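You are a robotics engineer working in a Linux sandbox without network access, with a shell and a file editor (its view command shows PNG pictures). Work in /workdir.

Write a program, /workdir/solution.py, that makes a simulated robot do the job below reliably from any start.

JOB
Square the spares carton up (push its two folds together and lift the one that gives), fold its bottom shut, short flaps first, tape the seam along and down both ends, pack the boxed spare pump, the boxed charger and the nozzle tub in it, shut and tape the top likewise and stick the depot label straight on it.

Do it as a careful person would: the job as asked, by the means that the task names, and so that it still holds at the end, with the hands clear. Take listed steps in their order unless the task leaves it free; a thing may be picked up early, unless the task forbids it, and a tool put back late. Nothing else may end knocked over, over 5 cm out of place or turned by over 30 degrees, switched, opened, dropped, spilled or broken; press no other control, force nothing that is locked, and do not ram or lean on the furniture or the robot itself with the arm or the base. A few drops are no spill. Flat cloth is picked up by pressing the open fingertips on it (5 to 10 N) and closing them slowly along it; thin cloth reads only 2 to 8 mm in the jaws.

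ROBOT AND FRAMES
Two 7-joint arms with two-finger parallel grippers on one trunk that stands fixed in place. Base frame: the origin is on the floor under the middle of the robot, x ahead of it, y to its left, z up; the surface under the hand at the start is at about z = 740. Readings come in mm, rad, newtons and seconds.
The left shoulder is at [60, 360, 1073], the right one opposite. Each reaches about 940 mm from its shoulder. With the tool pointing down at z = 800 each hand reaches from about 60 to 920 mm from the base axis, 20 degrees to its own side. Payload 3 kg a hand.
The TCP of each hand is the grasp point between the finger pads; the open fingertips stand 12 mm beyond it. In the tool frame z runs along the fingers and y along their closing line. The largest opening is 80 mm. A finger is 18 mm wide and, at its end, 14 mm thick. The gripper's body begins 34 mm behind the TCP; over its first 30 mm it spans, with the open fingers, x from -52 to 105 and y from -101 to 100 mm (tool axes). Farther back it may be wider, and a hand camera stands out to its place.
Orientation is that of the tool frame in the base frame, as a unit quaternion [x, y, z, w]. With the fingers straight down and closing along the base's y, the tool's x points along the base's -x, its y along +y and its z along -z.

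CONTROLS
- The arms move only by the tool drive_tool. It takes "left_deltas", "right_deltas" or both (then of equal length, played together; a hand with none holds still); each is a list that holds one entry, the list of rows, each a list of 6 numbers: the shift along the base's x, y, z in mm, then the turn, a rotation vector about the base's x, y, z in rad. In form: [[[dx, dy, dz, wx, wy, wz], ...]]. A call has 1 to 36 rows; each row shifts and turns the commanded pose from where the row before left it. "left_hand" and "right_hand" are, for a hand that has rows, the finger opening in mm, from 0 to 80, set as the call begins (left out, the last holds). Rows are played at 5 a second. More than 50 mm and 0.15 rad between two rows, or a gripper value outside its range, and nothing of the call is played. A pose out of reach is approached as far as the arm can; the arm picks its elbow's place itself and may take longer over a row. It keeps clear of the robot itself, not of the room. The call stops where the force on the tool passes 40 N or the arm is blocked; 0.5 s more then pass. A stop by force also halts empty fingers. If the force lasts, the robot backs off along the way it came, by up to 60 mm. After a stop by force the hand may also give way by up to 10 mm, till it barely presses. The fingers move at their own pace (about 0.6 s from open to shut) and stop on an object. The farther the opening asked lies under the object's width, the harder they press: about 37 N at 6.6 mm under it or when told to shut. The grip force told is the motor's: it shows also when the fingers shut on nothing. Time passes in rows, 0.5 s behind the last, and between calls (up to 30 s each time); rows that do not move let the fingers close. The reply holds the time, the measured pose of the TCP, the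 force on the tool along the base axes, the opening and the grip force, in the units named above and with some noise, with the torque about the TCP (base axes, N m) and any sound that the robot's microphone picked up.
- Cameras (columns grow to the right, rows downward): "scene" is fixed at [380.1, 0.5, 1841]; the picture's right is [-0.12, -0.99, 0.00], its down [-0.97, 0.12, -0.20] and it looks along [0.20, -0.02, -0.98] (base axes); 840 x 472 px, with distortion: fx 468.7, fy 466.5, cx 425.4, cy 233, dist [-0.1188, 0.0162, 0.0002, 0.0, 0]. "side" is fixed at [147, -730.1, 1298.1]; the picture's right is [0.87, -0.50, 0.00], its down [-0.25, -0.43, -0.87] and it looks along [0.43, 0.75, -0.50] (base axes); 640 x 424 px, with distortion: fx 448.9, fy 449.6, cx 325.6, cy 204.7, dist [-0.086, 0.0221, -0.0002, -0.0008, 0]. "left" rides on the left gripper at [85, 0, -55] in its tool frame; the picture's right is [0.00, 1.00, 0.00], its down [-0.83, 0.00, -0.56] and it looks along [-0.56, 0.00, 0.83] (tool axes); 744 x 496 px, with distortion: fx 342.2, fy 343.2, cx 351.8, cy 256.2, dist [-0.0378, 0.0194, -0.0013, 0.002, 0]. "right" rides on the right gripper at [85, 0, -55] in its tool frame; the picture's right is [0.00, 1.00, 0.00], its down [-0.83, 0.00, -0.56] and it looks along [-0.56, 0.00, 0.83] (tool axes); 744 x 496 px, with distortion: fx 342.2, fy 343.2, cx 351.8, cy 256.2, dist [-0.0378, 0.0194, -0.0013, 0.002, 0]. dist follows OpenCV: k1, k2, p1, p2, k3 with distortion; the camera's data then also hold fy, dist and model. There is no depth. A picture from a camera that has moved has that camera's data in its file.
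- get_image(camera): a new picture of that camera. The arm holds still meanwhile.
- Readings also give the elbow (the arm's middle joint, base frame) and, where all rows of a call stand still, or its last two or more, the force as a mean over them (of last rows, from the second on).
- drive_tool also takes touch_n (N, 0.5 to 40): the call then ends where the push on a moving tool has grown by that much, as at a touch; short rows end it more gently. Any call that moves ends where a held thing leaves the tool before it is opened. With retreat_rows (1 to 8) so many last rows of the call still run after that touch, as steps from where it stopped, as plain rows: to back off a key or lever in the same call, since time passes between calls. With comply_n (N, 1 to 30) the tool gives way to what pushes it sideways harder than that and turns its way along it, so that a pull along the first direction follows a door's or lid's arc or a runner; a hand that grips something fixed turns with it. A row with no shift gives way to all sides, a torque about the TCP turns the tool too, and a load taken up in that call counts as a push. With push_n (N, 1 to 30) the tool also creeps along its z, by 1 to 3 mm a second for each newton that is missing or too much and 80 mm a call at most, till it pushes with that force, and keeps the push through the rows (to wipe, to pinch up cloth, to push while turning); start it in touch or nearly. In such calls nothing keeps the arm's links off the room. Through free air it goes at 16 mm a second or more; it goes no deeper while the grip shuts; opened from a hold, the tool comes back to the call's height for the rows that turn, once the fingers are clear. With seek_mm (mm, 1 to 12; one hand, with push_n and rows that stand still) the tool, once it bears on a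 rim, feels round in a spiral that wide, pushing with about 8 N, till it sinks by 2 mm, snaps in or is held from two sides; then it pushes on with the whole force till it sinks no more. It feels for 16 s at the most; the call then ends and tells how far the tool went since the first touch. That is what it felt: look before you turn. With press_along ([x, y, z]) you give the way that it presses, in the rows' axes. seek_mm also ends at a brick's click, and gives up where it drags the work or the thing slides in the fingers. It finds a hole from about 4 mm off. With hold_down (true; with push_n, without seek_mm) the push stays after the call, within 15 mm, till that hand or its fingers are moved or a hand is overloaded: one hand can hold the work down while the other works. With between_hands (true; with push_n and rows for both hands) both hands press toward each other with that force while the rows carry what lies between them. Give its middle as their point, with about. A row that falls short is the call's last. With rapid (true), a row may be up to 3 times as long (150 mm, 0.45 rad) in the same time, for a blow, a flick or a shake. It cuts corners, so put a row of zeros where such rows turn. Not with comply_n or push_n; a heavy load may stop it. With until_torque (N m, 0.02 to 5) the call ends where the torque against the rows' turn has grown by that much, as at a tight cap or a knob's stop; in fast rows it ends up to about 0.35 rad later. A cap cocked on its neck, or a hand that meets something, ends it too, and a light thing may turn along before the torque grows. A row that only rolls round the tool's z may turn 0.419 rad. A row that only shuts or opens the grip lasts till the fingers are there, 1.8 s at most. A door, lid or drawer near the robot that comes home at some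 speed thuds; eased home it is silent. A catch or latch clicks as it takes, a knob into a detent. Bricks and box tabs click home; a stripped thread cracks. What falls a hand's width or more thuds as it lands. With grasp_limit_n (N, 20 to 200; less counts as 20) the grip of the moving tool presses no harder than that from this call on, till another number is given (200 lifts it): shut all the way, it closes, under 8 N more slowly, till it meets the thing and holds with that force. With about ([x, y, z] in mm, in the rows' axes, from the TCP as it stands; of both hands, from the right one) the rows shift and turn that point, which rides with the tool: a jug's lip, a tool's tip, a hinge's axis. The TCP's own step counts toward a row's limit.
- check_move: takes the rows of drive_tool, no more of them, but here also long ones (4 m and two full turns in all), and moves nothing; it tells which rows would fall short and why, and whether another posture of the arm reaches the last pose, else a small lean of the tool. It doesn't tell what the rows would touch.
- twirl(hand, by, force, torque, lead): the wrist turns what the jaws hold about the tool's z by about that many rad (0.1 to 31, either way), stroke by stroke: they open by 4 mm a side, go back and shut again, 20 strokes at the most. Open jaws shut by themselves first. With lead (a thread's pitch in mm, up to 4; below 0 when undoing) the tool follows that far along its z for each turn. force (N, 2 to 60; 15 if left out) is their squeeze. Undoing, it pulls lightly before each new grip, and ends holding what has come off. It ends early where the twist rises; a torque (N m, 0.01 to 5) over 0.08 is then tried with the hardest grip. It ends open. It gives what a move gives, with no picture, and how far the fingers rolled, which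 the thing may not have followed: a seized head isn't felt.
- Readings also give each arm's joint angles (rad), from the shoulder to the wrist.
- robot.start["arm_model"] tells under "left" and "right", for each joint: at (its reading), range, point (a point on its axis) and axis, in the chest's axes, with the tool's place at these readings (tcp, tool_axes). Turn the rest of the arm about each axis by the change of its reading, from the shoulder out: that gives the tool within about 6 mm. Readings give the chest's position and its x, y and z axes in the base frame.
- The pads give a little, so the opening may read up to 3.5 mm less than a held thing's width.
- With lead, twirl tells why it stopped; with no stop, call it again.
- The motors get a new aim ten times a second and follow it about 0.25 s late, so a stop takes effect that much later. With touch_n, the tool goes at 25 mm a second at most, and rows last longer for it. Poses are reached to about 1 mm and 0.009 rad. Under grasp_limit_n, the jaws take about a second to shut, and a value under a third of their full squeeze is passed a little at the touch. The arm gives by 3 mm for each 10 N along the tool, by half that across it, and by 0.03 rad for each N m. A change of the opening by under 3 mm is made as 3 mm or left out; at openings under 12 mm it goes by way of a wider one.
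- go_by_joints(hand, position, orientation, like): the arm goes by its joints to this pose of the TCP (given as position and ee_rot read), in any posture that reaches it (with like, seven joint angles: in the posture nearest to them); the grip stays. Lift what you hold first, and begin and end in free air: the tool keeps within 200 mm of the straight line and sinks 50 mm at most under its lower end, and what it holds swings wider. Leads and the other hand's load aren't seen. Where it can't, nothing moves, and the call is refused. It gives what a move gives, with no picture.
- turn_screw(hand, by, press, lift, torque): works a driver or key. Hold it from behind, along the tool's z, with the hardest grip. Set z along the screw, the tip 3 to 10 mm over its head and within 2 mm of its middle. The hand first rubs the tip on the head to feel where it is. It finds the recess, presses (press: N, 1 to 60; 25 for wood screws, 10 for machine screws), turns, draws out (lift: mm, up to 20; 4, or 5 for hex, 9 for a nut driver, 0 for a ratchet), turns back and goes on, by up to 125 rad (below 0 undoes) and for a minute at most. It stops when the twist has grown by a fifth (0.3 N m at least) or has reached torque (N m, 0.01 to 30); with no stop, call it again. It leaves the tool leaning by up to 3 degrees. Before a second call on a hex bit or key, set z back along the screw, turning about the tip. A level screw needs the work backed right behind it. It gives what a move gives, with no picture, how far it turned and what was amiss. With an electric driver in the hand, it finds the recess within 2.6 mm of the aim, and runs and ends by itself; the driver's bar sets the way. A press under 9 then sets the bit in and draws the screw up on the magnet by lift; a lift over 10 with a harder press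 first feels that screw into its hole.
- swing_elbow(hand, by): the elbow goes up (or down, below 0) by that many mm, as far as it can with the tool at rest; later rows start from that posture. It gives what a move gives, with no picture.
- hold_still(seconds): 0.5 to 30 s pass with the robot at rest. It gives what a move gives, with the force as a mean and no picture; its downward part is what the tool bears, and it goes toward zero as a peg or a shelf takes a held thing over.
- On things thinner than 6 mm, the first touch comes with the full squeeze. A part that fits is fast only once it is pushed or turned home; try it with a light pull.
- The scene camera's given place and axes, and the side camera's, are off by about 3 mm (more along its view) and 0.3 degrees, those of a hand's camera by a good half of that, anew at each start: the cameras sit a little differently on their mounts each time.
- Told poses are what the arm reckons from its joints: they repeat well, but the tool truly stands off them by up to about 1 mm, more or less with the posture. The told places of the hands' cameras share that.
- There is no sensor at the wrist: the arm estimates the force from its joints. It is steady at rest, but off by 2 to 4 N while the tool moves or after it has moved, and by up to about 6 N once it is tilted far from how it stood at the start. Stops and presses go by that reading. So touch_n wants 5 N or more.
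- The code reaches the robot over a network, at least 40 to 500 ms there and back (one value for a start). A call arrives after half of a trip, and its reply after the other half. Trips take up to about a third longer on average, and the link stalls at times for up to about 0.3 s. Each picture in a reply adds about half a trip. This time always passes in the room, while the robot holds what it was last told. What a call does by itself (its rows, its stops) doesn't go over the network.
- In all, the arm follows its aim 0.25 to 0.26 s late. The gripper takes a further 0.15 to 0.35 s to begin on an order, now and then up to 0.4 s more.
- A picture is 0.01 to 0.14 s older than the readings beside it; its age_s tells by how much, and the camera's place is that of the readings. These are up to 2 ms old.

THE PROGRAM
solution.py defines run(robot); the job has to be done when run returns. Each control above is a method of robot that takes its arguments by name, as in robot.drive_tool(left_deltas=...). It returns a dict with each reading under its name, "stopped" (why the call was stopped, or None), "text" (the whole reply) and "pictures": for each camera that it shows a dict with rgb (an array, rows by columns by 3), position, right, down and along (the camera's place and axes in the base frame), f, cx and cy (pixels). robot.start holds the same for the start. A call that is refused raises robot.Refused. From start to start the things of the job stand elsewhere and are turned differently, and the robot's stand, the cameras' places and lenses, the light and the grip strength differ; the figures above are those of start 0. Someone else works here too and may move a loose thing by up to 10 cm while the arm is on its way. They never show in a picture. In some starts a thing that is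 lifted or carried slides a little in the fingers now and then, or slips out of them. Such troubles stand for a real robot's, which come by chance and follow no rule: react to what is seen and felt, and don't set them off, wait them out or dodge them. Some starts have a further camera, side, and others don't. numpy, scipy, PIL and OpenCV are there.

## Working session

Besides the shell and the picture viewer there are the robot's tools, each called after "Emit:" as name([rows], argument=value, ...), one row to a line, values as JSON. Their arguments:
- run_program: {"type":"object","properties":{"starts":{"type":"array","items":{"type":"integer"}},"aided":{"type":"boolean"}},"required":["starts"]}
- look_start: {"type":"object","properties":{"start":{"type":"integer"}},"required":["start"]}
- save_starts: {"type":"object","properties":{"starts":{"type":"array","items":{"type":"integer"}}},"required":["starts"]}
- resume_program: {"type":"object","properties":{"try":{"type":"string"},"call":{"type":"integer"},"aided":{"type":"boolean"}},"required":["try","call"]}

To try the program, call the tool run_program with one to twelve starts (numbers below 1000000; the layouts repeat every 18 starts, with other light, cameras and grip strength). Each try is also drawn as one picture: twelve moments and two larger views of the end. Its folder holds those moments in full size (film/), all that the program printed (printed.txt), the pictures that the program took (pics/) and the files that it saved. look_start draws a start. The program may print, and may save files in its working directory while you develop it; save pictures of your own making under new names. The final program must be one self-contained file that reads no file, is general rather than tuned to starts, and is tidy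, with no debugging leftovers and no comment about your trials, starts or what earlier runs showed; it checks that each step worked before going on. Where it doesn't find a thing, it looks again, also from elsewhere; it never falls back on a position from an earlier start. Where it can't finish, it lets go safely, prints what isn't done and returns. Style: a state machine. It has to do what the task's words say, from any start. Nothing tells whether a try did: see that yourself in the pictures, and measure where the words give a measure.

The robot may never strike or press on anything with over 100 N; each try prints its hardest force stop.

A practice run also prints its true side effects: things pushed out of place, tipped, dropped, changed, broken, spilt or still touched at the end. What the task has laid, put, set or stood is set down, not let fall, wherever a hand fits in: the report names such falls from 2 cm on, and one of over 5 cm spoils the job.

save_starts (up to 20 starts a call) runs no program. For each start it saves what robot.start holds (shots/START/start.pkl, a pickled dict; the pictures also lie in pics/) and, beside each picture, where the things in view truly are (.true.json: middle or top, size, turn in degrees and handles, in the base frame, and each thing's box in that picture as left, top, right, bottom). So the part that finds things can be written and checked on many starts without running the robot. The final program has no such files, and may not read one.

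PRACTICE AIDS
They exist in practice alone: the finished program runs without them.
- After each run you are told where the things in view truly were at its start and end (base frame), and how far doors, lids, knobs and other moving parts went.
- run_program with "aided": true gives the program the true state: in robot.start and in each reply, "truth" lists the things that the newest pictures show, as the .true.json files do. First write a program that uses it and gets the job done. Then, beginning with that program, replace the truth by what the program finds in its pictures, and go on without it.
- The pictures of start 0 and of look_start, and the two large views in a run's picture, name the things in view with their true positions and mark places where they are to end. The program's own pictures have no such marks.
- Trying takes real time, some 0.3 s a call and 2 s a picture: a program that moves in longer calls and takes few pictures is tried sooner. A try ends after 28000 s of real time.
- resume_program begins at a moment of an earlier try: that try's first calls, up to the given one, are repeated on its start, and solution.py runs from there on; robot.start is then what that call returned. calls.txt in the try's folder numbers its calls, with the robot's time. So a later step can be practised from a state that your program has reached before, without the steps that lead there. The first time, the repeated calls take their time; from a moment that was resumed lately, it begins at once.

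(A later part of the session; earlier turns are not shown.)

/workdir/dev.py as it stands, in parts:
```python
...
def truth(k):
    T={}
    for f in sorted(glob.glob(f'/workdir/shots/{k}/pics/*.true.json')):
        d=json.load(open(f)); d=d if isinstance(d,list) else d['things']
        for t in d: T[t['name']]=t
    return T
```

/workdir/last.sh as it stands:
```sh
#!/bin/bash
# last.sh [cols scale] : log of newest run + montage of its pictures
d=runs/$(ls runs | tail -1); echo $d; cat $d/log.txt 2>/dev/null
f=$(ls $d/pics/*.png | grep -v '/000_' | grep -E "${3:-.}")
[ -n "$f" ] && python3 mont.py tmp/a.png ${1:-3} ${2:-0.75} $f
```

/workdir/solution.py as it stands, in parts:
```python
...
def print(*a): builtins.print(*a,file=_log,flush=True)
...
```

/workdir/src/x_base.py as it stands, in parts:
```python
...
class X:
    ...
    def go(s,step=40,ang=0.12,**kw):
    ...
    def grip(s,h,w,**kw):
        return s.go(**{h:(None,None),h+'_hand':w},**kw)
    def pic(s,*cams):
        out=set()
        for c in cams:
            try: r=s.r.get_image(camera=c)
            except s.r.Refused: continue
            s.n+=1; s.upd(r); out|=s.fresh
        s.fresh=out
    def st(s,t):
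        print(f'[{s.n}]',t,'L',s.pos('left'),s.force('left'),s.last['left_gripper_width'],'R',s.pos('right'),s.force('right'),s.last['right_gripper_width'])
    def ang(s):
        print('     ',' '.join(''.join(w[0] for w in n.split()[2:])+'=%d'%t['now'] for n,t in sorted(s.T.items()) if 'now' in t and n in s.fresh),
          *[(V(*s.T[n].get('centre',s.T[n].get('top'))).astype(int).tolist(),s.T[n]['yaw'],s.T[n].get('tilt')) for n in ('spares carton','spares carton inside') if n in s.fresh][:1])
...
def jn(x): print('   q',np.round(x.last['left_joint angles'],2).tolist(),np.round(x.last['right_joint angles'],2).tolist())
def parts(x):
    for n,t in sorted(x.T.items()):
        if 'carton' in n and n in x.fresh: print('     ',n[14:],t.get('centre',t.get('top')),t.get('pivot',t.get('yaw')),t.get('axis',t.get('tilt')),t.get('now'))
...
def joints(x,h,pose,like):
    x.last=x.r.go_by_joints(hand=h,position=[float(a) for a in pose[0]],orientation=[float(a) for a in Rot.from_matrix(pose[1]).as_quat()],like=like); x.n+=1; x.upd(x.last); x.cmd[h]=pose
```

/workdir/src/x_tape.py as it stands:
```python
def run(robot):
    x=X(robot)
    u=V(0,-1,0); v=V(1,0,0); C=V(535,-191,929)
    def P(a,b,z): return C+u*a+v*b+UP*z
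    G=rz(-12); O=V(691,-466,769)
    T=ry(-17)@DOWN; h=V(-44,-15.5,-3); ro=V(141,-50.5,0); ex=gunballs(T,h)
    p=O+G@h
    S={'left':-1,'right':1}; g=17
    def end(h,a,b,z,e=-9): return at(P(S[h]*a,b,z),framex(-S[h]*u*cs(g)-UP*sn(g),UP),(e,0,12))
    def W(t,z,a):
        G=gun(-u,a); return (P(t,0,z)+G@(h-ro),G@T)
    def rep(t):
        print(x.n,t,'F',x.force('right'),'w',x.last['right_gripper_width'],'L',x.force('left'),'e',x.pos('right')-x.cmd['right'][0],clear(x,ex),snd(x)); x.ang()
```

View /workdir/start0/pics/000_scene.png

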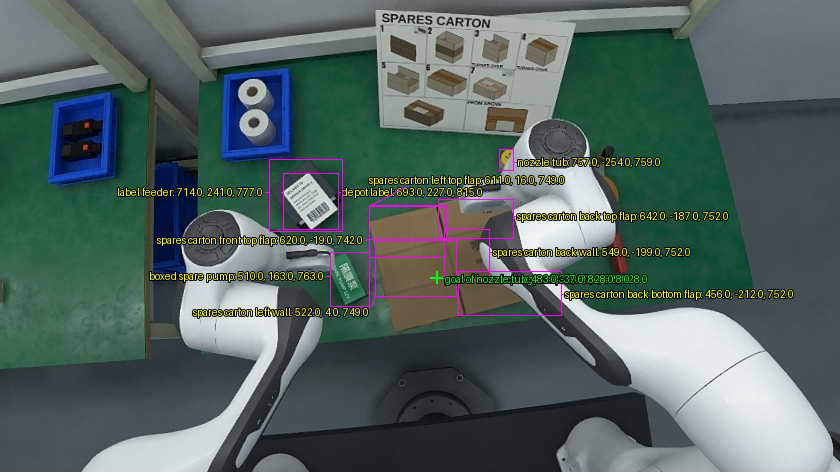

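```bash
cd /workdir && for d in runs/*; do echo $d $(ls $d/pics | grep -c png) $(tail -1 $d/calls.txt | cut -c1-80); done; cat runs/025_start16/log.txt | cut -c1-260; cat runs/025_start16/printed.txt | head -20; ls runs/025_start16 runs/025_start16/pics
```

```text
runs/002_start0 5 2 3.5 s get_image
runs/003_start0 18 31 52.2 s get_image
runs/004_start16 9 41 62.8 s drive_tool
runs/005_start16 10 27 48.3 s get_image
runs/006_start16 11 30 51.2 s get_image
runs/007_start16 6 47 98.6 s drive_tool
runs/008_start16 6 24 43.3 s get_image
runs/009_start16 6 23 45.2 s get_image
runs/010_start7 7 26 30.7 s get_image
runs/011_start7 9 78 89.2 s drive_tool
runs/012_start7 10 89 111.0 s get_image
runs/013_start16 7 22 48.8 s get_image
runs/014_start16 4 51 249.1 s hold_still
runs/015_start16 5 2 3.8 s get_image
runs/016_start16 11 14 23.8 s get_image
runs/017_start16 11 30 56.6 s get_image
runs/018_start16 6 67 283.6 s get_image
runs/019_start16 9 88 324.4 s get_image
runs/020_start16 7 101 347.1 s get_image
runs/021_start16 8 96 344.1 s get_image
runs/022_start16 5 107 366.2 s get_image
runs/023_start16 10 122 393.8 s get_image
runs/024_start16 8 124 397.8 s get_image
runs/025_start16 8 124 399.0 s get_image
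   q [0.03, 0.25, 0.58, 2.1, 1.66, 0.85, 0.85] [-0.05, 0.17, -0.14, 2.25, 0.04, 0.43, -0.02]
      bbf=48 bw=90 fbf=50 ftf=1 lbf=87 ltf=1 lw=89 rbf=87 rw=89 ([449, -198, 876], -90.0, 90)
   q [-0.05, 0.44, 0.56, 2.16, 1.68, 0.88, 0.58] [-0.11, 0.48, -0.06, 2.24, 0.14, 0.12, -0.09]
  STOP 7 stopped in row 4 (right hand): the arm was blocked (forearm on something outside); the commanded pose is now the measured one
[7] at L [534.  -34.  935.9] [ 1.8  0.9 -0.6] 80.0 R [ 644.8 -472.5  778.6] [-1.9 -0.3  0.5] 49.7
   q [-0.05, 0.44, 0.56, 2.16, 1.68, 0.88, 0.58] [-0.14, 0.6, -0.03, 2.2, 0.15, 0.04, -0.1]
[10] held L [534.1 -34.2 935.7] [1.3 1.2 0.1] 80.0 R [ 644.4 -472.8 1015.1] [-2.7 -0.1 -7.6] 22.0
      bbf=48 btf=1 bw=90 fbf=50 ftf=1 lbf=87 ltf=1 lw=89 rbf=87 ([445, -192, 876], -91.0, 90)
11 w0 F [-3.7 -0.9 -4.1] w 22.0 L [1.6 0.7 0.6] e [-0.2  0.3 -0.6] 256 cam-slab []
      bbf=47 btf=0 bw=90 fbf=50 lbf=87 ltf=1 lw=90 rbf=87 rw=90 ([435, -184, 876], -94.0, 90)
   q [-0.05, 0.44, 0.56, 2.16, 1.68, 0.88, 0.58] [0.45, -0.5, -0.51, 2.66, -2.75, 0.42, -0.92]
{'name': 'red tape gun', 'centre': [554.0, -402.0, 1060.0], 'size': [307.0, 125.0, 58.0], 'yaw': -70.0, 'tilt': 97, 'foot_top_z': [892.0, 1227.0], 'handles': [[543.0, -354.0, 1141.0]]}
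12 w1 F [-4.4 -7.1 -4.6] w 22.0 L [1.4 5.7 1.8] e [ 0.  -1.9 -0.1] 160 cam-slab []
      bbf=55 btf=1 bw=89 fbf=50 lbf=87 ltf=1 lw=90 rbf=87 rw=90 ([442, -163, 878], -90.0, 90)
   q [-0.05, 0.44, 0.56, 2.16, 1.68, 0.88, 0.58] [0.55, -0.38, -0.33, 2.7, -2.46, 0.62, -0.98]
{'name': 'red tape gun', 'centre': [554.0, -305.0, 1031.0], 'size': [307.0, 125.0, 58.0], 'yaw': -72.0, 'tilt': 96, 'foot_top_z': [863.0, 1198.0], 'handles': [[544.0, -255.0, 1111.0]]}
14 140 F [ -5.  -10.6  -3.3] w 25.2 L [0.8 9.4 1.8] e [ 0.6 -2.2 -0.2] 142 cam-slab []
      bbf=57 btf=1 bw=88 fbf=50 lbf=88 ltf=1 lw=91 rbf=88 rw=91 ([440, -161, 880], -91.0, 90)
15 135 F [ -3.4 -10.2  -3.3] w 25.7 L [0.7 9.7 1.6] e [ 0.  -2.4 -0.4] 138 cam-slab []
      bbf=59 btf=3 bw=87 fbf=50 lbf=89 ltf=1 lw=92 rbf=88 rw=92 ([440, -162, 879], -92.0, 90)
16 130 F [ -4.1 -10.2  -2.3] w 26.7 L [0.5 9.8 1.3] e [ 1.  -2.8  0.1] 133 cam-slab []
      bbf=59 btf=3 bw=87 fbf=50 lbf=89 ltf=1 lw=92 rbf=88 rw=92 ([440, -161, 880], -92.0, 90)
17 125 F [-4.3 -9.8 -3.3] w 27.6 L [0.3 9.2 0.4] e [ 0.3 -2.6  0.2] 129 cam-slab []
      bbf=61 btf=3 bw=87 fbf=50 lbf=89 ltf=1 lw=92 rbf=88 rw=92 ([440, -161, 879], -92.0, 90)
18 still F [-4.4 -9.3 -3.6] w 27.6 L [0.4 8.8 0.4] e [ 0.3 -2.5  0.3] 129 cam-slab []
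      bbf=61 btf=3 bw=87 fbf=50 lbf=89 ltf=1 lw=92 rbf=88 rw=92 ([440, -162, 879], -92.0, 90)
19 -40 F [-3.  -3.6 -5.3] w 25.9 L [1.2 7.4 1.4] e [ 0.6 -0.4  0.1] 126 cam-slab []
      bbf=59 btf=1 bw=87 fbf=50 lbf=89 ltf=1 lw=92 rbf=88 rw=92 ([440, -161, 876], -92.0, 90)
20 -25 F [-2.9 -3.3 -7.8] w 25.0 L [1.3 7.1 1.3] e [-0.4 -0.2 -0.3] 128 cam-slab []
      bbf=54 btf=1 bw=87 fbf=50 lbf=88 ltf=1 lw=92 rbf=88 rw=92 ([440, -161, 876], -92.0, 90)
21 -10 F [-2.7 -2.4 -9.2] w 24.4 L [1.1 5.8 1.1] e [ 0.1 -0.6 -0.9] 132 cam-slab []
      bbf=48 btf=1 bw=87 fbf=50 ftf=1 lbf=88 ltf=1 lw=92 rbf=88 ([439, -162, 876], -92.0, 90)
23 edge F [-2.6 -5.4 -5.7] w 23.9 L [1.  5.9 1.1] e [ 0.2 -1.4 -0. ] 134 cam-slab []
      bbf=47 btf=1 bw=87 fbf=50 ftf=1 lbf=88 ltf=1 lw=92 rbf=88 ([439, -162, 877], -92.0, 90)
24 80 F [-2.3 -6.9 -5.1] w 28.9 L [0.7 8.1 1.5] e [ 0.8 -2.2 -1.1] 100 cam-slab []
      bbf=48 btf=0 bw=87 fbf=50 ftf=3 lbf=88 ltf=1 lw=92 rbf=88 ([434, -161, 877], -92.0, 90)
26 0 F [-4.1 -8.3 -1.8] w 39.9 L [0.7 6.3 3.9] e [ 0.7 -2.7  0.2] 73 cam-slab []
      bbf=54 btf=3 bw=87 fbf=48 ftf=0 lbf=88 ltf=1 lw=92 rbf=88 ([430, -138, 882], -97.0, 90)
   q [-0.05, 0.44, 0.56, 2.16, 1.68, 0.89, 0.58] [0.63, -0.34, -0.12, 2.54, -2.03, 0.65, -1.11]
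runs/025_start16:
calls.txt
film
film.png
log.txt
pics
printed.txt
solution.py

runs/025_start16/pics:
128_scene.json
128_scene.png
132_side.json
132_side.png
133_scene.json
133_scene.png
142_side.json
142_side.png
151_side.json
151_side.png
155_side.json
155_side.png
157_side.json
157_side.png
158_left.json
158_left.png
```

```bash
cd /workdir && ls runs/003_start0/pics runs/010_start7/pics runs/011_start7/pics runs/012_start7/pics runs/015_start16/pics runs/016_start16/pics runs/017_start16/pics| grep -v json | tr '\n' ' '; ls tmp; ls pics; cat mont.py
```

```text
runs/003_start0/pics: 000_left.png 000_right.png 000_scene.png 000_side.png 002_scene.png 004_right.png 006_right.png 009_right.png 012_right.png 014_right.png 018_right.png 020_right.png 023_right.png 025_right.png 027_right.png 031_left.png 034_left.png 038_left.png  runs/010_start7/pics: 000_left.png 000_right.png 000_scene.png 000_side.png 012_side.png 029_side.png 030_scene.png  runs/011_start7/pics: 000_left.png 000_right.png 000_scene.png 000_side.png 003_right.png 006_right.png 009_right.png 013_side.png 014_scene.png  runs/012_start7/pics: 000_left.png 000_right.png 000_scene.png 000_side.png 003_side.png 004_scene.png 097_right.png 099_right.png 105_right.png 107_right.png  runs/015_start16/pics: 000_left.png 000_right.png 000_scene.png 000_side.png 002_scene.png  runs/016_start16/pics: 000_left.png 000_right.png 000_scene.png 000_side.png 002_right.png 003_side.png 010_right.png 011_side.png 015_right.png 016_side.png 017_scene.png  runs/017_start16/pics: 000_left.png 000_right.png 000_scene.png 000_side.png 002_side.png 019_side.png 025_side.png 027_side.png 031_side.png 035_side.png 039_side.png a.png
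b.png
c.png
k1.py
m0.png
m1.png
map.py
#!/usr/bin/env python3
import sys,cv2,numpy as np,os
# mont.py out cols scale files...
out,cols,sc=sys.argv[1],int(sys.argv[2]),float(sys.argv[3])
ims=[]
for f in sys.argv[4:]:
    crop=None
    if '@' in f: f,c=f.split('@'); crop=[int(v) for v in c.split(',')]
    im=cv2.imread(f)
    if crop: im=im[crop[1]:crop[3],crop[0]:crop[2]]
    im=cv2.resize(im,None,fx=sc,fy=sc,interpolation=cv2.INTER_AREA if sc<1 else cv2.INTER_CUBIC)
    cv2.putText(im,os.path.basename(f)[:-4],(4,14),0,0.5,(0,255,255),1)
    ims.append(im)
H=max(i.shape[0] for i in ims);W=max(i.shape[1] for i in ims)
rows=(len(ims)+cols-1)//cols
M=np.zeros((rows*H,cols*W,3),np.uint8)
for k,i in enumerate(ims): M[k//cols*H:k//cols*H+i.shape[0],k%cols*W:k%cols*W+i.shape[1]]=i
cv2.imwrite(out,M)
```

```bash
cd /workdir && python3 mont.py tmp/a.png 3 0.8 runs/011_start7/pics/00[369]_right.png runs/012_start7/pics/{097,099,105}_right.png; python3 mont.py tmp/b.png 3 0.8 runs/003_start0/pics/0{04,06,09,12,14,18}_right.png
```

```text
(no output)
```

View /workdir/tmp/a.png

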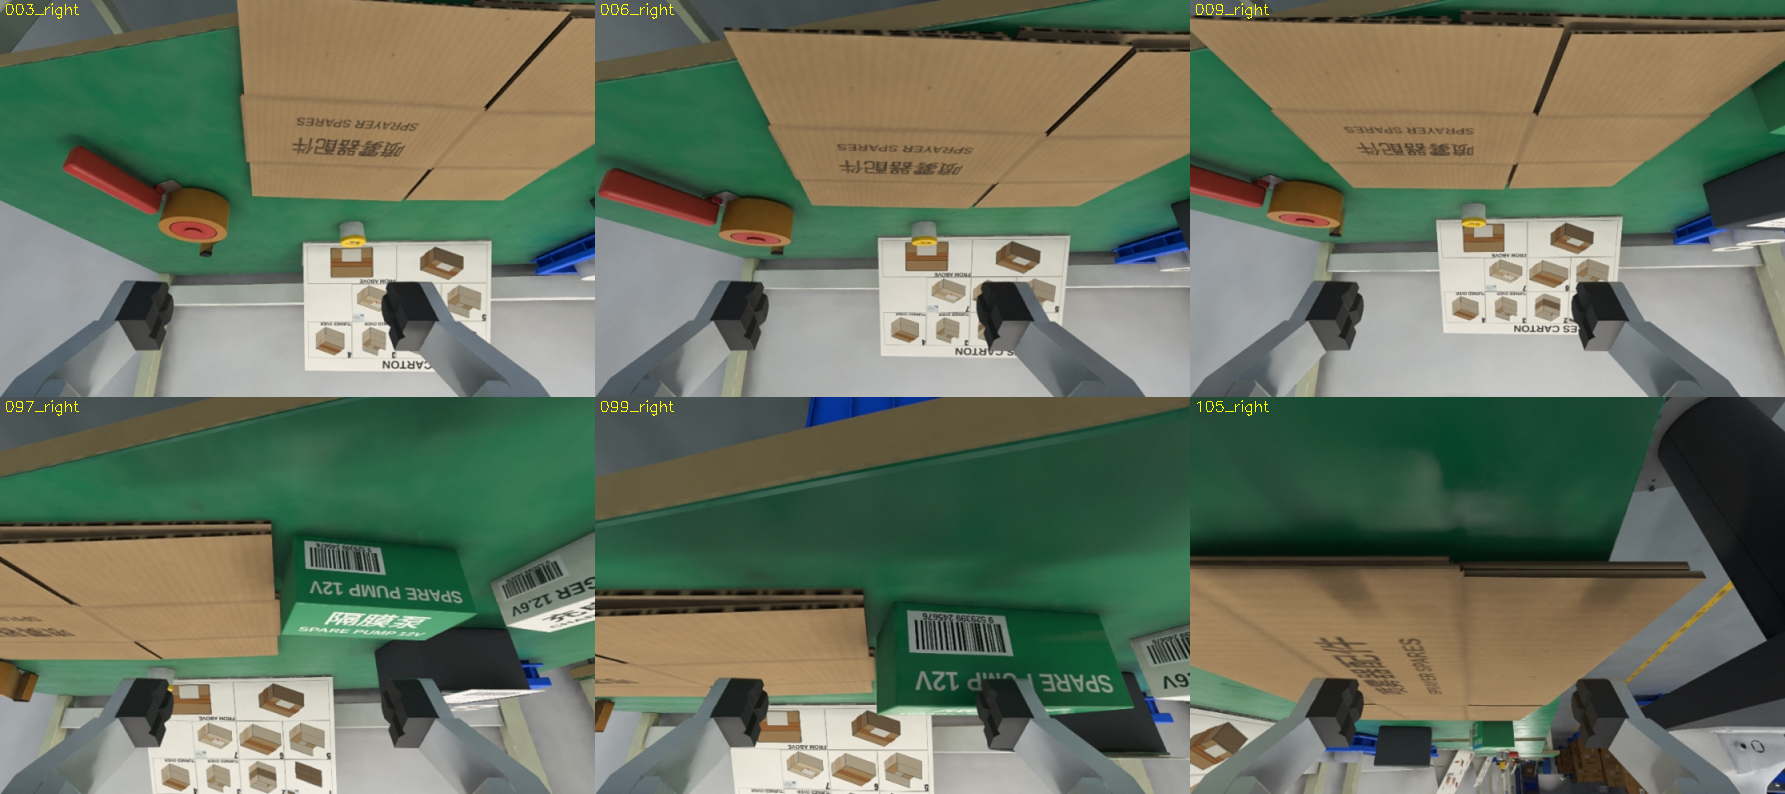

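View /workdir/tmp/b.png

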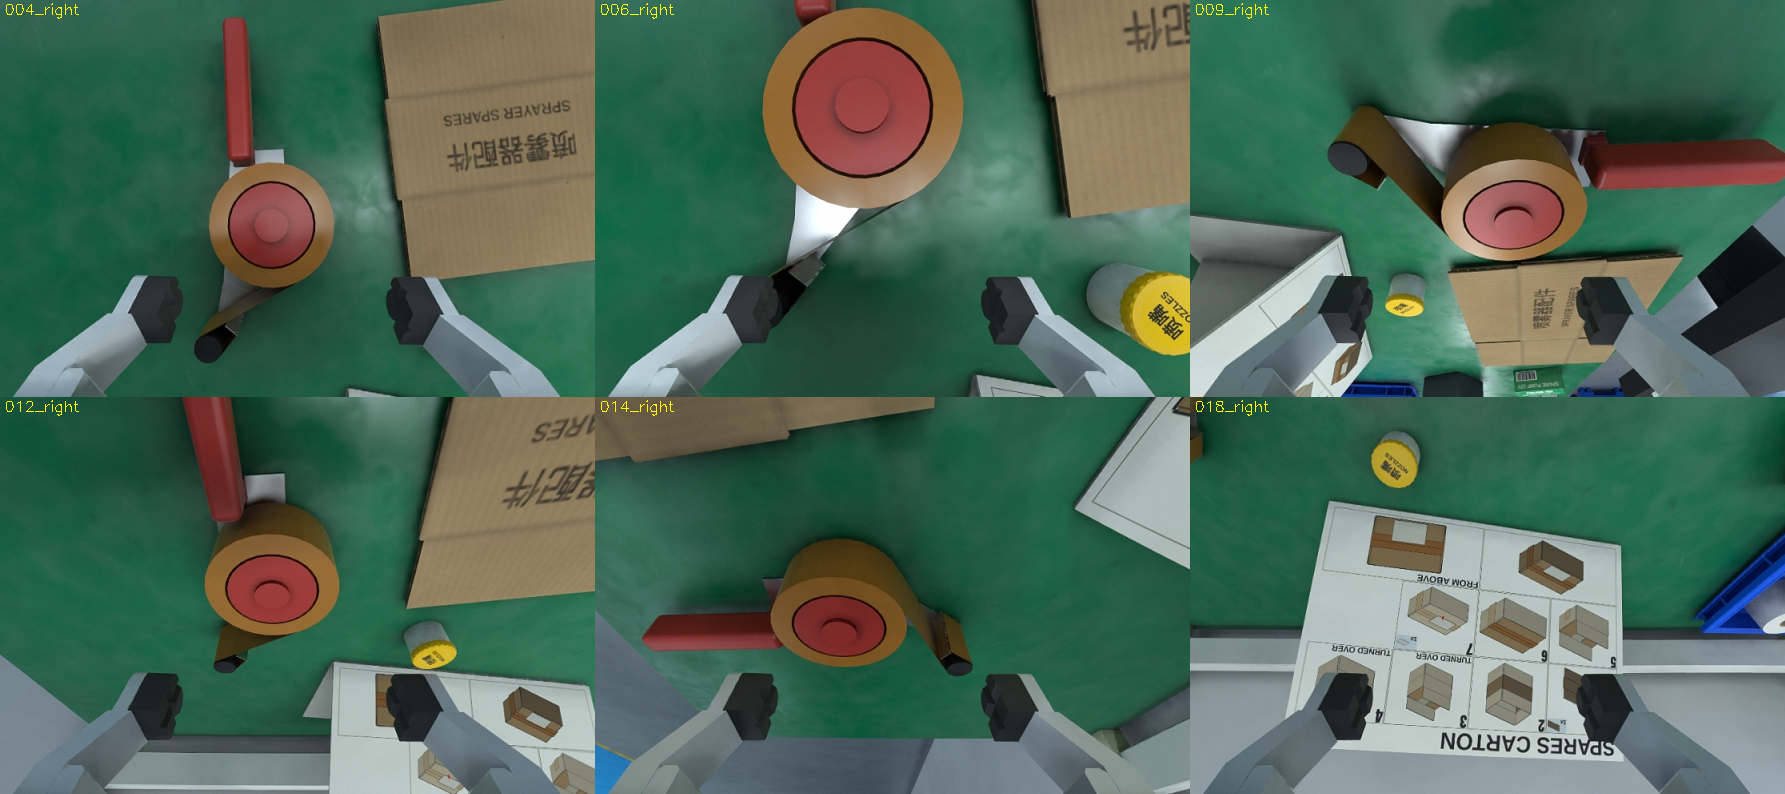

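```bash
cd /workdir && cat dev.py tmp/map.py; python3 -c "
import dev
for k in (16,):
    for n,t in dev.truth(k).items():
        if 'flap' not in n: print(n,{a:b for a,b in t.items() if a not in('name','box')})
"; awk '/^def run/,0' runs/018_start16/solution.py; awk '/^def run/,0' runs/013_start16/solution.py; awk '/^def run/,0' runs/014_start16/solution.py
```

```text
import json,cv2,numpy as np
def load(p):
    p=p[:-4] if p.endswith('.png') else p
    c=json.load(open(p+'.json')); c={k:(np.array(v,float) if isinstance(v,list) else v) for k,v in c.items()}
    c['rgb']=cv2.imread(p+'.png')[:,:,::-1].copy(); return c
def proj(c,P):
    d=np.asarray(P,float)-c['position']; z=d@c['along']; x=d@c['right']/z; y=d@c['down']/z
    k1,k2,p1,p2,k3=c['dist']; r=x*x+y*y; g=1+r*(k1+r*(k2+r*k3))
    return np.stack([c['f']*(x*g+2*p1*x*y+p2*(r+2*x*x))+c['cx'],c['fy']*(y*g+p1*(r+2*y*y)+2*p2*x*y)+c['cy']],-1)
def ortho(c,O,a,b,ra,rb,s,grid=0):
    A,B=np.meshgrid(np.arange(ra[0],ra[1],1/s),np.arange(rb[1],rb[0],-1/s))
    uv=proj(c,np.asarray(O,float)+A[...,None]*np.asarray(a,float)+B[...,None]*np.asarray(b,float)).astype(np.float32)
    im=cv2.remap(c['rgb'][:,:,::-1].copy(),uv[...,0],uv[...,1],cv2.INTER_CUBIC)
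    if grid:
        ov=im.copy()
        for g in range(int(np.ceil(ra[0]/grid))*grid,ra[1],grid):
            x=int((g-ra[0])*s); cv2.line(ov,(x,0),(x,im.shape[0]),(255,255,255),1); cv2.putText(im,str(g),(x+1,10),0,0.35,(0,255,255))
        for g in range(int(np.ceil(rb[0]/grid))*grid,rb[1],grid):
            y=int((rb[1]-g)*s); cv2.line(ov,(0,y),(im.shape[1],y),(255,255,255),1); cv2.putText(im,str(g),(0,y-1),0,0.35,(0,255,255))
        im=cv2.addWeighted(im,0.8,ov,0.2,0)
    return im
import glob
def truth(k):
    T={}
    for f in sorted(glob.glob(f'/workdir/shots/{k}/pics/*.true.json')):
        d=json.load(open(f)); d=d if isinstance(d,list) else d['things']
        for t in d: T[t['name']]=t
    return T
import sys; sys.path.insert(0,'/workdir')
from dev import *
ims=[]
s=0.36
def px(p): return (int((480-p[1])*s),int((1000-p[0])*s))
for k in range(18):
    T=truth(k); im=np.full((int(680*s),int(1300*s),3),255,np.uint8)
    for x in (400,500,600,700,800,900): cv2.line(im,px((x,480)),px((x,-820)),(225,225,225))
    for y in range(-800,500,100): cv2.line(im,px((1000,y)),px((300,y)),(225,225,225) if y else (150,150,150))
    def rect(t,x0,x1,y0,y1,col):
        a=np.radians(t['yaw']); u=np.array([np.cos(a),np.sin(a)]); w=np.array([-u[1],u[0]]); c=np.array(t['centre'][:2])
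        cv2.fillPoly(im,[np.array([px(c+u*i+w*j) for i,j in((x0,y0),(x1,y0),(x1,y1),(x0,y1))])],col)
    for n,t in T.items():
        if n=='spares carton': rect(t,-120,290,-135,135,(120,170,200)); rect(t,-120,290,-50,50,(90,140,180))
        elif 'gun' in n: rect(t,-154,-24,-26,-4,(0,0,220)); rect(t,-20,88,-46,64,(0,140,220)); rect(t,88,153,-62,-20,(80,80,80))
        elif 'carton' not in n and 'label'!=n[-5:]:
            a,b=t['size'][:2]; rect(t,-a/2,a/2,-b/2,b/2,{'boxed spare pump':(0,160,0),'boxed charger':(200,160,160),'nozzle tub':(0,220,220)}.get(n,(0,0,0)))
    cv2.putText(im,str(k),(5,18),0,0.6,(0,0,255)); cv2.rectangle(im,(0,0),im.shape[1::-1],(0,0,0)); ims.append(im)
cv2.imwrite('tmp/a.png',np.vstack([np.hstack(ims[i:i+3]) for i in range(0,18,3)]))
spares carton {'centre': [610.0, -107.0, 742.0], 'size': [240.0, 101.0, 4.0], 'yaw': -84.0, 'tilt': 0, 'foot_top_z': [740.0, 743.0]}
boxed spare pump {'centre': [620.0, 175.0, 763.0], 'size': [110.0, 52.0, 46.0], 'yaw': -1.0, 'tilt': 0, 'foot_top_z': [740.0, 786.0]}
spares carton inside {'top': [566.0, -111.0, 828.0], 'size': [228.0, 158.0], 'yaw': -84.0}
boxed charger {'centre': [563.0, 286.0, 759.0], 'size': [92.0, 48.0, 38.0], 'yaw': -125.0, 'tilt': 0, 'foot_top_z': [740.0, 778.0]}
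nozzle tub {'centre': [803.0, -146.0, 759.0], 'size': [49.0, 49.0, 38.0], 'yaw': 87.0, 'tilt': 0, 'foot_top_z': [740.0, 778.0]}
depot label {'centre': [767.0, 147.0, 815.0], 'size': [76.0, 114.0, 0.0], 'yaw': -79.0, 'tilt': 0, 'foot_top_z': [814.0, 816.0]}
spares carton left wall {'centre': [606.0, -72.0, 749.0], 'moves': 'turns', 'axis': [-1.0, -0.1, 0.0], 'pivot': [615.0, -156.0, 750.0], 'now': 2.0, 'shut_open': [90.0, 0.0]}
spares carton back wall {'centre': [627.0, -276.0, 752.0], 'moves': 'turns', 'axis': [-1.0, -0.1, 0.0], 'pivot': [639.0, -395.0, 750.0], 'now': 178.0, 'shut_open': [90.0, 0.0]}
spares carton right wall {'centre': [630.0, -311.0, 745.0], 'moves': 'turns', 'axis': [-1.0, -0.1, 0.0], 'pivot': [622.0, -226.0, 743.0], 'now': 2.0, 'shut_open': [90.0, 0.0]}
label feeder {'centre': [793.0, 152.0, 777.0], 'size': [120.0, 118.0, 75.0], 'yaw': -79.0, 'tilt': 0, 'foot_top_z': [740.0, 815.0]}
def run(robot):
    x=X(robot); x.pic('side')
    u,w,P=x.fr(); g=15
    def hands(C,u,roll,half,sh=0):
        w=np.cross(UP,u); c=UP*cs(roll)+w*sn(roll); o={}
        for h,s in (('left',1),('right',-1)):
            R=framex(s*u*cs(g)-c*sn(g),c); o[h]=at(C-s*u*half,R,(9,0,12))
        return o
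    def seq(L): return {h:[o[h] for o in L] for h in H}
    def ly(t,gap): return hands(P(130*cs(t),0,3+130*sn(t)),u,-45,120+3.5/sn(t)+27*cs(t)/sn(t)+gap)
    x.by(right=UP*120)
    x.go(**hands(P(50,0,260),u,-45,210),left_hand=50,right_hand=50,ang=0.08); x.st('pre'); jn(x)
    x.go(**ly(64,30)); x.st('near'); jn(x); x.ang(); x.pic('side')
    x.go(**seq([ly(64,3),ly(70,1),ly(80,1),ly(90,1)]),step=8); x.st('sq'); x.ang()
    x.go(**ly(90,-4),step=3); x.st('squeeze'); x.ang(); x.pic('side')
    C=P(0,0,133); u2=V(0,-1,0)
    x.go(**hands(C+UP*70,u,-45,119.5),step=15); x.st('lift'); x.ang()
    C2=V(530+45,-200,740+135.5)
    x.go(**seq([hands((C+UP*70)*(1-k)+(C2+UP*70)*k,unit(u*(1-k)+u2*k),-45+90*k,119.5) for k in np.linspace(0,1,25)[1:]]),ang=0.08); x.st('turned'); jn(x); x.pic('side'); x.ang(); parts(x)
    x.go(**hands(C2+UP*2,u2,45,119.5),step=10); x.st('down'); x.ang()
    x.go(**seq([hands(C2+UP*2,u2,45,135)]),step=3); x.go(**hands(C2+UP*2,u2,45,200),step=15); x.st('open'); x.pic('scene','side'); x.ang(); parts(x)
def run(robot):
    x=X(robot)
    u,w,P=x.fr()
    RL=framex(-UP,-u); lr=-12; RR=framex(-UP*cs(lr)-u*sn(lr),u); t=V(-9,0,12); F=27
    x.go(right=(P(310,0,200),RR),left=(P(-140,0,200),RL),left_hand=40,right_hand=40,ang=0.08)
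    x.go(left=[at(P(-128,0,20),RL,t)],right=[at(P(298,0,20),RR,t)],step=30)
    x.go(left=[at(P(-128,0,2),RL,t),at(P(-121+F*0.45,0,2),RL,t)],right=[at(P(298,0,3),RR,t),at(P(292-F*0.45,0,3),RR,t),at(P(292-F*0.45,0,13),RR,t)],step=4)
    x.st('push'); x.pic('side'); x.ang()
    def stop(t): return P(min(-129,-120-3.5/sn(t)+52*cs(t)/sn(t)-52),0,14)
    def arc0(a): return at(P(120+170*cs(a)+3*sn(a)-4,0,170*sn(a)-3),RR,t)
    x.go(right=[arc0(a) for a in (15,25,35,45,55,62)],left=[(stop(a),None) for a in (15,25,35,45,55,62)],step=10); x.st(62); x.ang()
    x.go(right=[arc0(a) for a in (55,45,35,25,12)],left=[(stop(a),None) for a in (55,45,35,25,12)],step=15); x.st(12); x.ang()
    x.by(right=u*15); x.ang()
    u,w,P=x.fr()
    def RR(l): return framex(-UP*cs(l)-u*sn(l),-w)
    tip=V(0,-40,12)
    def arc(t,dz=0,l=15,du=0):
        return at(P(120+170*cs(t)+2-20*sn(l)+du,0,7+170*sn(t)-80*sn(l)+dz),RR(l),tip)
    x.by(right=UP*60)
    x.go(right=arc(12,60,du=15),right_hand=80,ang=0.08)
    x.go(right=[arc(12,6,du=15),arc(12,6,du=-6)],step=10); x.st('regrip'); x.ang()
    x.go(right=[arc(a,6,du=-4) for a in (20,30,40,50,60)],left=[(stop(a),None) for a in (20,30,40,50,60)],step=10); x.st(60); x.ang()
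    for t in (70,80,90):
        x.go(right=arc(t,3 if t<75 else 0),left=(stop(t),None),step=8); x.st(t); x.ang()
    for k in range(8):
        if x.force('right')[2]>8: break
        x.by(right=-UP*2); x.st('press'); x.ang()
    x.go(left=[(P(-190,0,60),None),(P(-220,0,120),None),(P(-330,0,250),None)]); x.st('free'); x.pic('side','scene'); x.ang()
    for n,t in x.T.items():
        if 'carton' in n and n in x.fresh and 'pivot' in t: print(n,t['centre'],t['pivot'])
def run(robot):
    x=X(robot); x.pic('side')
    u,w,P=x.fr()
    def th():
        return [t['now'] if 'back' not in n else 180-t['now'] for n,t in x.T.items() if 'wall' in n and n in x.fresh][0]
    def stop(t): return P(min(-129,-120-3.5/sn(t)+52*cs(t)/sn(t)-52),0,16)
    def RR(l): return framex(-UP*cs(l)-u*sn(l),-w)
    tip=V(0,-40,12)
    def arc(t,dz=0,l=15,du=0):
        return at(P(120+170*cs(t)+2-20*sn(l)+du,0,7+170*sn(t)-80*sn(l)+dz),RR(l),tip)
    def relax(a0):
        nonlocal u,w,P
        x.go(right=[arc(a,-4) for a in range(a0,79,-5)]+[arc(a,5) for a in range(75,55,-5)],step=15); x.ang()
        x.by(right=u*70+UP*30,step=15); x.ang()
        x.pic('side'); print('rest',th()); r=robot.hold_still(seconds=15); x.upd(r); print('rest',th())
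    def square():
        nonlocal u,w,P
        u,w,P=x.fr(); a=th()
        x.go(left=(stop(a)-u*8+UP*150,None),right=arc(a,60,du=15))
        x.go(left=(stop(a)-u*8,None),right=arc(a,6,du=15),step=20)
        O=V(610,-107,740); P=lambda a,b,z:O+u*a+w*b+UP*z
        A=np.linspace(a,90,8)
        x.go(right=[arc(t,4,du=-2) for t in A],left=[(stop(t),None) for t in A],step=10)
        x.go(right=arc(90,-7,du=-2),step=5); x.st('sq'); x.ang()
        x.go(left=[(P(-190,0,60),None),(P(-220,0,120),None),(P(-380,0,300),None)]); x.ang()
        u,w,P=x.fr()
    x.cmd['right']=arc(90,-10)
    relax(90)
    square()
    for k in range(3):
        r=robot.hold_still(seconds=30); print(r['right_contact_force'])
    relax(90)
    square()
    for a in (100,110,120,130,140):
        x.go(right=[arc(a-5,-6),arc(a,-6)],step=10); x.st(a); x.ang()
    relax(140)
```

```bash
cd /workdir && cat src/x_base.py src/x_tape.py - > solution.py <<'EOF'
    x.go(left=end('left',230,0,130),right=end('right',200,0,20),right_hand=80,ang=0.08)
    x.go(right=end('right',145,0,-80),step=25)
    x.go(right=end('right',40,0,-80),step=8); x.st('pushed')
    x.go(right=[end('right',100,0,-80),end('right',220,0,40)],step=25)
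    x.go(right=(p+UP*200,G@T),right_hand=50,ang=0.08); jn(x)
    x.pic('side','scene'); x.ang(); parts(x)
    x.go(right=(p+UP*60,G@T),step=30); jn(x)
    x.go(right=(p,G@T),step=15); x.st('at'); jn(x)
    x.grip('right',0); x.grip('right',0)
    x.go(right=(p+UP*250,None),step=15); x.st('held'); x.ang()
    joints(x,'right',W(200,-20,160),[0.0,0,0,2.6,-2.1,0.8,-1.0]); rep('w0'); jn(x); x.pic('side');print(x.T['red tape gun'])
EOF
```

```text
(no output)
```

Emit:
resume_program(try="021_start16", call=96, aided=true)

```text
start 16: the program ran to its end; ended at 380 s after 14 calls; force stops 0; side effects: none; picture: runs/026_start16/film.png
truly, at the start (base frame, mm): spares carton middle [610.0, -107.0, 742.0], turned -84.0 degrees; boxed spare pump middle [620.0, 175.0, 763.0], turned -1.0 degrees; spares carton inside top [566.0, -111.0, 828.0], turned -84.0 degrees; boxed charger middle [563.0, 286.0, 759.0], turned -125.0 degrees; nozzle tub middle [803.0, -146.0, 759.0], turned 87.0 degrees; depot label middle [767.0, 147.0, 815.0], turned -79.0 degrees; spares carton front bottom flap middle [517.0, -116.0, 742.0], turned to 0.0 degrees (shut 90.0, open 0.0); spares carton left bottom flap middle [517.0, -81.0, 749.0], turned to 0.0 degrees (shut 90.0, open 0.0); spares carton back bottom flap middle [533.0, -285.0, 752.0], turned to 0.0 degrees (shut 90.0, open 0.0); spares carton left wall middle [606.0, -72.0, 749.0], turned to 2.0 degrees (shut 90.0, open 0.0); spares carton back wall middle [627.0, -276.0, 752.0], turned to 178.0 degrees (shut 90.0, open 0.0); spares carton right bottom flap middle [541.0, -319.0, 745.0], turned to -0.0 degrees (shut 90.0, open 0.0); spares carton right wall middle [630.0, -311.0, 745.0], turned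 to 2.0 degrees (shut 90.0, open 0.0); label feeder middle [793.0, 152.0, 777.0], turned -79.0 degrees; spares carton left top flap middle [696.0, -63.0, 749.0], turned to 0.0 degrees (shut 90.0, open 0.0); spares carton front top flap middle [703.0, -97.0, 742.0], turned to 0.0 degrees (shut 90.0, open 0.0)
truly, at the end (base frame, mm): spares carton middle [449.0, -102.0, 876.0], turned -90.0 degrees; boxed spare pump middle [620.0, 175.0, 763.0], turned -1.0 degrees; spares carton inside top [536.0, -102.0, 921.0], turned -90.0 degrees; boxed charger middle [563.0, 286.0, 759.0], turned -125.0 degrees; nozzle tub middle [803.0, -146.0, 759.0], turned 87.0 degrees; depot label middle [767.0, 147.0, 815.0], turned -79.0 degrees; spares carton left bottom flap middle [537.0, -23.0, 925.0], turned to 87.2 degrees (shut 90.0, open 0.0); spares carton front bottom flap middle [482.0, -102.0, 955.0], turned to 50.2 degrees (shut 90.0, open 0.0); spares carton back bottom flap middle [592.0, -102.0, 958.0], turned to 45.2 degrees (shut 90.0, open 0.0); spares carton left wall middle [537.0, 20.0, 876.0], turned to 90.0 degrees (shut 90.0, open 0.0); spares carton right bottom flap middle [535.0, -181.0, 925.0], turned to 87.4 degrees (shut 90.0, open 0.0); spares carton right wall middle [535.0, -224.0, 876.0], turned to 90.0 degrees (shut 90.0, open 0.0); spares carton back wall middle [623.0, -103.0, 876.0], turned to 90.0 degrees (shut 90.0, open 0.0); spares carton front top flap middle [450.0, -102.0, 783.0], turned to 1.3 degrees (shut 90.0, open 0.0); spares carton back top flap middle [622.0, -103.0, 783.0], turned to 1.3 degrees (shut 90.0, open 0.0); spares carton right top flap middle [535.0, -224.0, 787.0], turned to -0.0 degrees (shut 90.0, open 0.0)
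truly, parts that move: spares carton front bottom flap turns from 90 (shut) to 0 (open) degrees: 0 at the start, 0 to 50.5 on the way, 50.2 at the end; spares carton left bottom flap turns from 90 (shut) to 0 (open) degrees: 0 at the start, 0 to 87.2 on the way, 87.2 at the end; spares carton back bottom flap turns from 90 (shut) to 0 (open) degrees: 0 at the start, 0 to 45.3 on the way, 45.2 at the end; spares carton left wall turns from 90 (shut) to 0 (open) degrees: 2 at the start, 2 to 90 on the way, 90 at the end; spares carton back wall turns from 90 (shut) to 0 (open) degrees: 178 at the start, 90 to 178 on the way, 90 at the end; spares carton right bottom flap turns from 90 (shut) to 0 (open) degrees: -0 at the start, -0 to 87.4 on the way, 87.4 at the end; spares carton right wall turns from 90 (shut) to 0 (open) degrees: 2 at the start, 2 to 90 on the way, 90 at the end; spares carton left top flap turns from 90 (shut) to 0 (open) degrees: 0 at the start, 0 to 1.3 on the way, 1.3 at the end
```

```bash
cd /workdir && ./last.sh 2 1.2 side; tail -2 runs/$(ls runs | tail -1)/calls.txt
```

```text
runs/026_start16
[3] pushed L [ 534.1   45.9 1071.8] [1.7 0.1 0.3] 80.0 R [ 534.2 -239.8  861.1] [-4.5  3.1 -3. ] 80.0
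   q [-0.03, 0.03, 0.35, 2.29, 1.55, 1.14, 0.87] [0.0, 0.17, -0.19, 2.25, 0.06, 0.43, -0.02]
      bbf=45 bw=90 fbf=50 lbf=87 ltf=1 lw=90 rbf=87 rtf=0 rw=90 ([449, -102, 876], -90.0, 90)
       [449.0, -102.0, 876.0] -90.0 90 None
      back bottom flap [592.0, -102.0, 958.0] [623.0, -103.0, 927.0] [-0.01, -1.0, 0.0] 45.2
      back wall [623.0, -103.0, 876.0] [620.0, -223.0, 876.0] [0.0, 0.0, 1.0] 90.0
      front bottom flap [482.0, -102.0, 955.0] [449.0, -102.0, 927.0] [0.01, 1.0, 0.0] 50.2
      inside [536.0, -102.0, 921.0] -90.0 None None
      left bottom flap [537.0, -23.0, 925.0] [537.0, 20.0, 923.0] [1.0, -0.01, 0.0] 87.2
      left top flap [537.0, 19.0, 787.0] [537.0, 20.0, 830.0] [-1.0, 0.01, 0.0] 1.3
      left wall [537.0, 20.0, 876.0] [622.0, 17.0, 876.0] [0.0, 0.0, 1.0] 90.0
      right bottom flap [535.0, -181.0, 925.0] [535.0, -224.0, 923.0] [-1.0, 0.01, 0.0] 87.4
      right top flap [535.0, -224.0, 787.0] [535.0, -224.0, 830.0] [1.0, -0.01, 0.0] -0.0
      right wall [535.0, -224.0, 876.0] [450.0, -222.0, 876.0] [0.0, 0.0, 1.0] 90.0
   q [-0.03, 0.03, 0.35, 2.29, 1.55, 1.14, 0.87] [-0.08, 0.48, -0.08, 2.24, 0.19, 0.13, -0.12]
[9] at L [ 533.8   46.1 1071.9] [ 1.4  1.2 -0.1] 80.0 R [ 644.8 -471.3  766.3] [-2.   1.1  0.5] 50.1
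   q [-0.03, 0.03, 0.35, 2.29, 1.55, 1.14, 0.87] [-0.13, 0.64, -0.03, 2.19, 0.21, 0.02, -0.14]
  STOP 12 stopped in row 5 (right hand): the held thing left the tool; the commanded pose is now the measured one
[12] held L [ 534.    45.9 1071.8] [1.9 0.9 0.1] 80.0 R [ 644.4 -472.2  831. ] [-0.7  0.8 -3.6] 0.0
      bbf=45 bw=90 fbf=50 lbf=87 ltf=1 lw=90 rbf=87 rtf=0 rw=90 ([449, -102, 876], -90.0, 90)
13 w0 F [-1.4  0.5 -2.4] w 0.0 L [ 1.1  0.5 -0.1] e [ 0.2 -0.4  0.2] 292 finger-slab []
      bbf=45 btf=1 bw=90 fbf=50 ftf=1 lbf=87 ltf=1 lw=90 rbf=87 rw=90 ([449, -102, 876], -90.0, 90)
   q [-0.03, 0.03, 0.35, 2.29, 1.55, 1.14, 0.87] [0.45, -0.49, -0.49, 2.66, -2.73, 0.43, -0.93]
{'name': 'red tape gun', 'centre': [688.0, -467.0, 769.0], 'size': [307.0, 125.0, 58.0], 'yaw': -13.0, 'tilt': 0, 'foot_top_z': [740.0, 798.0], 'handles': [[593.0, -462.0, 769.0]]}
109 379.7 s go_by_joints
110 380.1 s get_image
```

```bash
cd /workdir && sed -i 's/C=V(535,-191,929)/C=V(536,-102,929)/; s/G=rz(-12); O=V(691,-466,769)/G=rz(-13); O=V(688,-467,769)/' src/x_tape.py && cat runs/026_start16/calls.txt | tail -8; cat src/x_base.py src/x_tape.py - > solution.py <<'EOF'
    for k in range(3):
        x.go(right=(p+UP*60,G@T),step=30,right_hand=50); jn(x)
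        x.go(right=(p,G@T),step=15); x.st('at'); jn(x)
        x.grip('right',0); x.grip('right',0); x.st('grip'); print(x.last['right_grip_force'])
        ok=x.go(right=(p+UP*20,None),step=5); x.st('20'); x.pic('side'); print(x.T['red tape gun'])
        if ok and x.go(right=(p+UP*250,None),step=15): break
    x.st('held'); x.ang()
    joints(x,'right',W(200,-20,160),[0.0,0,0,2.6,-2.1,0.8,-1.0]); rep('w0'); jn(x); x.pic('side');print(x.T['red tape gun'])
    x.go(left=[end('left',100,0,110),end('left',100,0,70),end('left',100,0,-6)],step=15,ang=0.08); rep('hold'); x.pic('side','left')
EOF
```

```text
103 365.8 s get_image
104 368.1 s drive_tool
105 369.7 s drive_tool
106 371.8 s drive_tool
107 372.9 s drive_tool
108 374.7 s drive_tool
109 379.7 s go_by_joints
110 380.1 s get_image
```

Emit:
resume_program(try="026_start16", call=108, aided=true)

```text
start 16: the program ran to its end; ended at 412 s after 19 calls; force stops 0; side effects: sc carton back bottom is still touched; sc carton front bottom is still touched; picture: runs/027_start16/film.png
truly, at the start (base frame, mm): spares carton middle [610.0, -107.0, 742.0], turned -84.0 degrees; boxed spare pump middle [620.0, 175.0, 763.0], turned -1.0 degrees; spares carton inside top [566.0, -111.0, 828.0], turned -84.0 degrees; boxed charger middle [563.0, 286.0, 759.0], turned -125.0 degrees; nozzle tub middle [803.0, -146.0, 759.0], turned 87.0 degrees; depot label middle [767.0, 147.0, 815.0], turned -79.0 degrees; spares carton front bottom flap middle [517.0, -116.0, 742.0], turned to 0.0 degrees (shut 90.0, open 0.0); spares carton left bottom flap middle [517.0, -81.0, 749.0], turned to 0.0 degrees (shut 90.0, open 0.0); spares carton back bottom flap middle [533.0, -285.0, 752.0], turned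 to 0.0 degrees (shut 90.0, open 0.0); spares carton left wall middle [606.0, -72.0, 749.0], turned to 2.0 degrees (shut 90.0, open 0.0); spares carton back wall middle [627.0, -276.0, 752.0], turned to 178.0 degrees (shut 90.0, open 0.0); spares carton right bottom flap middle [541.0, -319.0, 745.0], turned to -0.0 degrees (shut 90.0, open 0.0); spares carton right wall middle [630.0, -311.0, 745.0], turned to 2.0 degrees (shut 90.0, open 0.0); label feeder middle [793.0, 152.0, 777.0], turned -79.0 degrees; spares carton left top flap middle [696.0, -63.0, 749.0], turned to 0.0 degrees (shut 90.0, open 0.0); spares carton front top flap middle [703.0, -97.0, 742.0], turned to 0.0 degrees (shut 90.0, open 0.0)
truly, at the end (base frame, mm): spares carton middle [450.0, -101.0, 876.0], turned -90.0 degrees; boxed spare pump middle [620.0, 175.0, 763.0], turned -1.0 degrees; spares carton inside top [537.0, -102.0, 921.0], turned -90.0 degrees; nozzle tub middle [803.0, -146.0, 759.0], turned 87.0 degrees; depot label middle [767.0, 147.0, 815.0], turned -79.0 degrees; spares carton left bottom flap middle [538.0, -23.0, 923.0], turned to 89.7 degrees (shut 90.0, open 0.0); spares carton left wall middle [538.0, 20.0, 876.0], turned to 89.9 degrees (shut 90.0, open 0.0); spares carton front bottom flap middle [493.0, -102.0, 927.0], turned to 90.0 degrees (shut 90.0, open 0.0); spares carton back bottom flap middle [581.0, -102.0, 927.0], turned to 90.0 degrees (shut 90.0, open 0.0); spares carton back wall middle [624.0, -103.0, 876.0], turned to 90.1 degrees (shut 90.0, open 0.0); spares carton left top flap middle [538.0, 19.0, 787.0], turned to 1.3 degrees (shut 90.0, open 0.0); spares carton right bottom flap middle [537.0, -181.0, 923.0], turned to 89.7 degrees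 (shut 90.0, open 0.0); spares carton front top flap middle [451.0, -101.0, 783.0], turned to 0.7 degrees (shut 90.0, open 0.0); spares carton back top flap middle [623.0, -103.0, 783.0], turned to 2.0 degrees (shut 90.0, open 0.0); spares carton right wall middle [536.0, -224.0, 876.0], turned to 89.9 degrees (shut 90.0, open 0.0); spares carton right top flap middle [536.0, -224.0, 787.0], turned to -0.0 degrees (shut 90.0, open 0.0)
truly, parts that move: spares carton front bottom flap turns from 90 (shut) to 0 (open) degrees: 0 at the start, 0 to 90 on the way, 90 at the end; spares carton left bottom flap turns from 90 (shut) to 0 (open) degrees: 0 at the start, 0 to 89.7 on the way, 89.7 at the end; spares carton back bottom flap turns from 90 (shut) to 0 (open) degrees: 0 at the start, 0 to 90 on the way, 90 at the end; spares carton left wall turns from 90 (shut) to 0 (open) degrees: 2 at the start, 2 to 90 on the way, 89.9 at the end; spares carton back wall turns from 90 (shut) to 0 (open) degrees: 178 at the start, 90 to 178 on the way, 90.1 at the end; spares carton right bottom flap turns from 90 (shut) to 0 (open) degrees: -0 at the start, -0 to 89.7 on the way, 89.7 at the end; spares carton right wall turns from 90 (shut) to 0 (open) degrees: 2 at the start, 2 to 90 on the way, 89.9 at the end; spares carton left top flap turns from 90 (shut) to 0 (open) degrees: 0 at the start, 0 to 1.3 on the way, 1.3 at the end
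```

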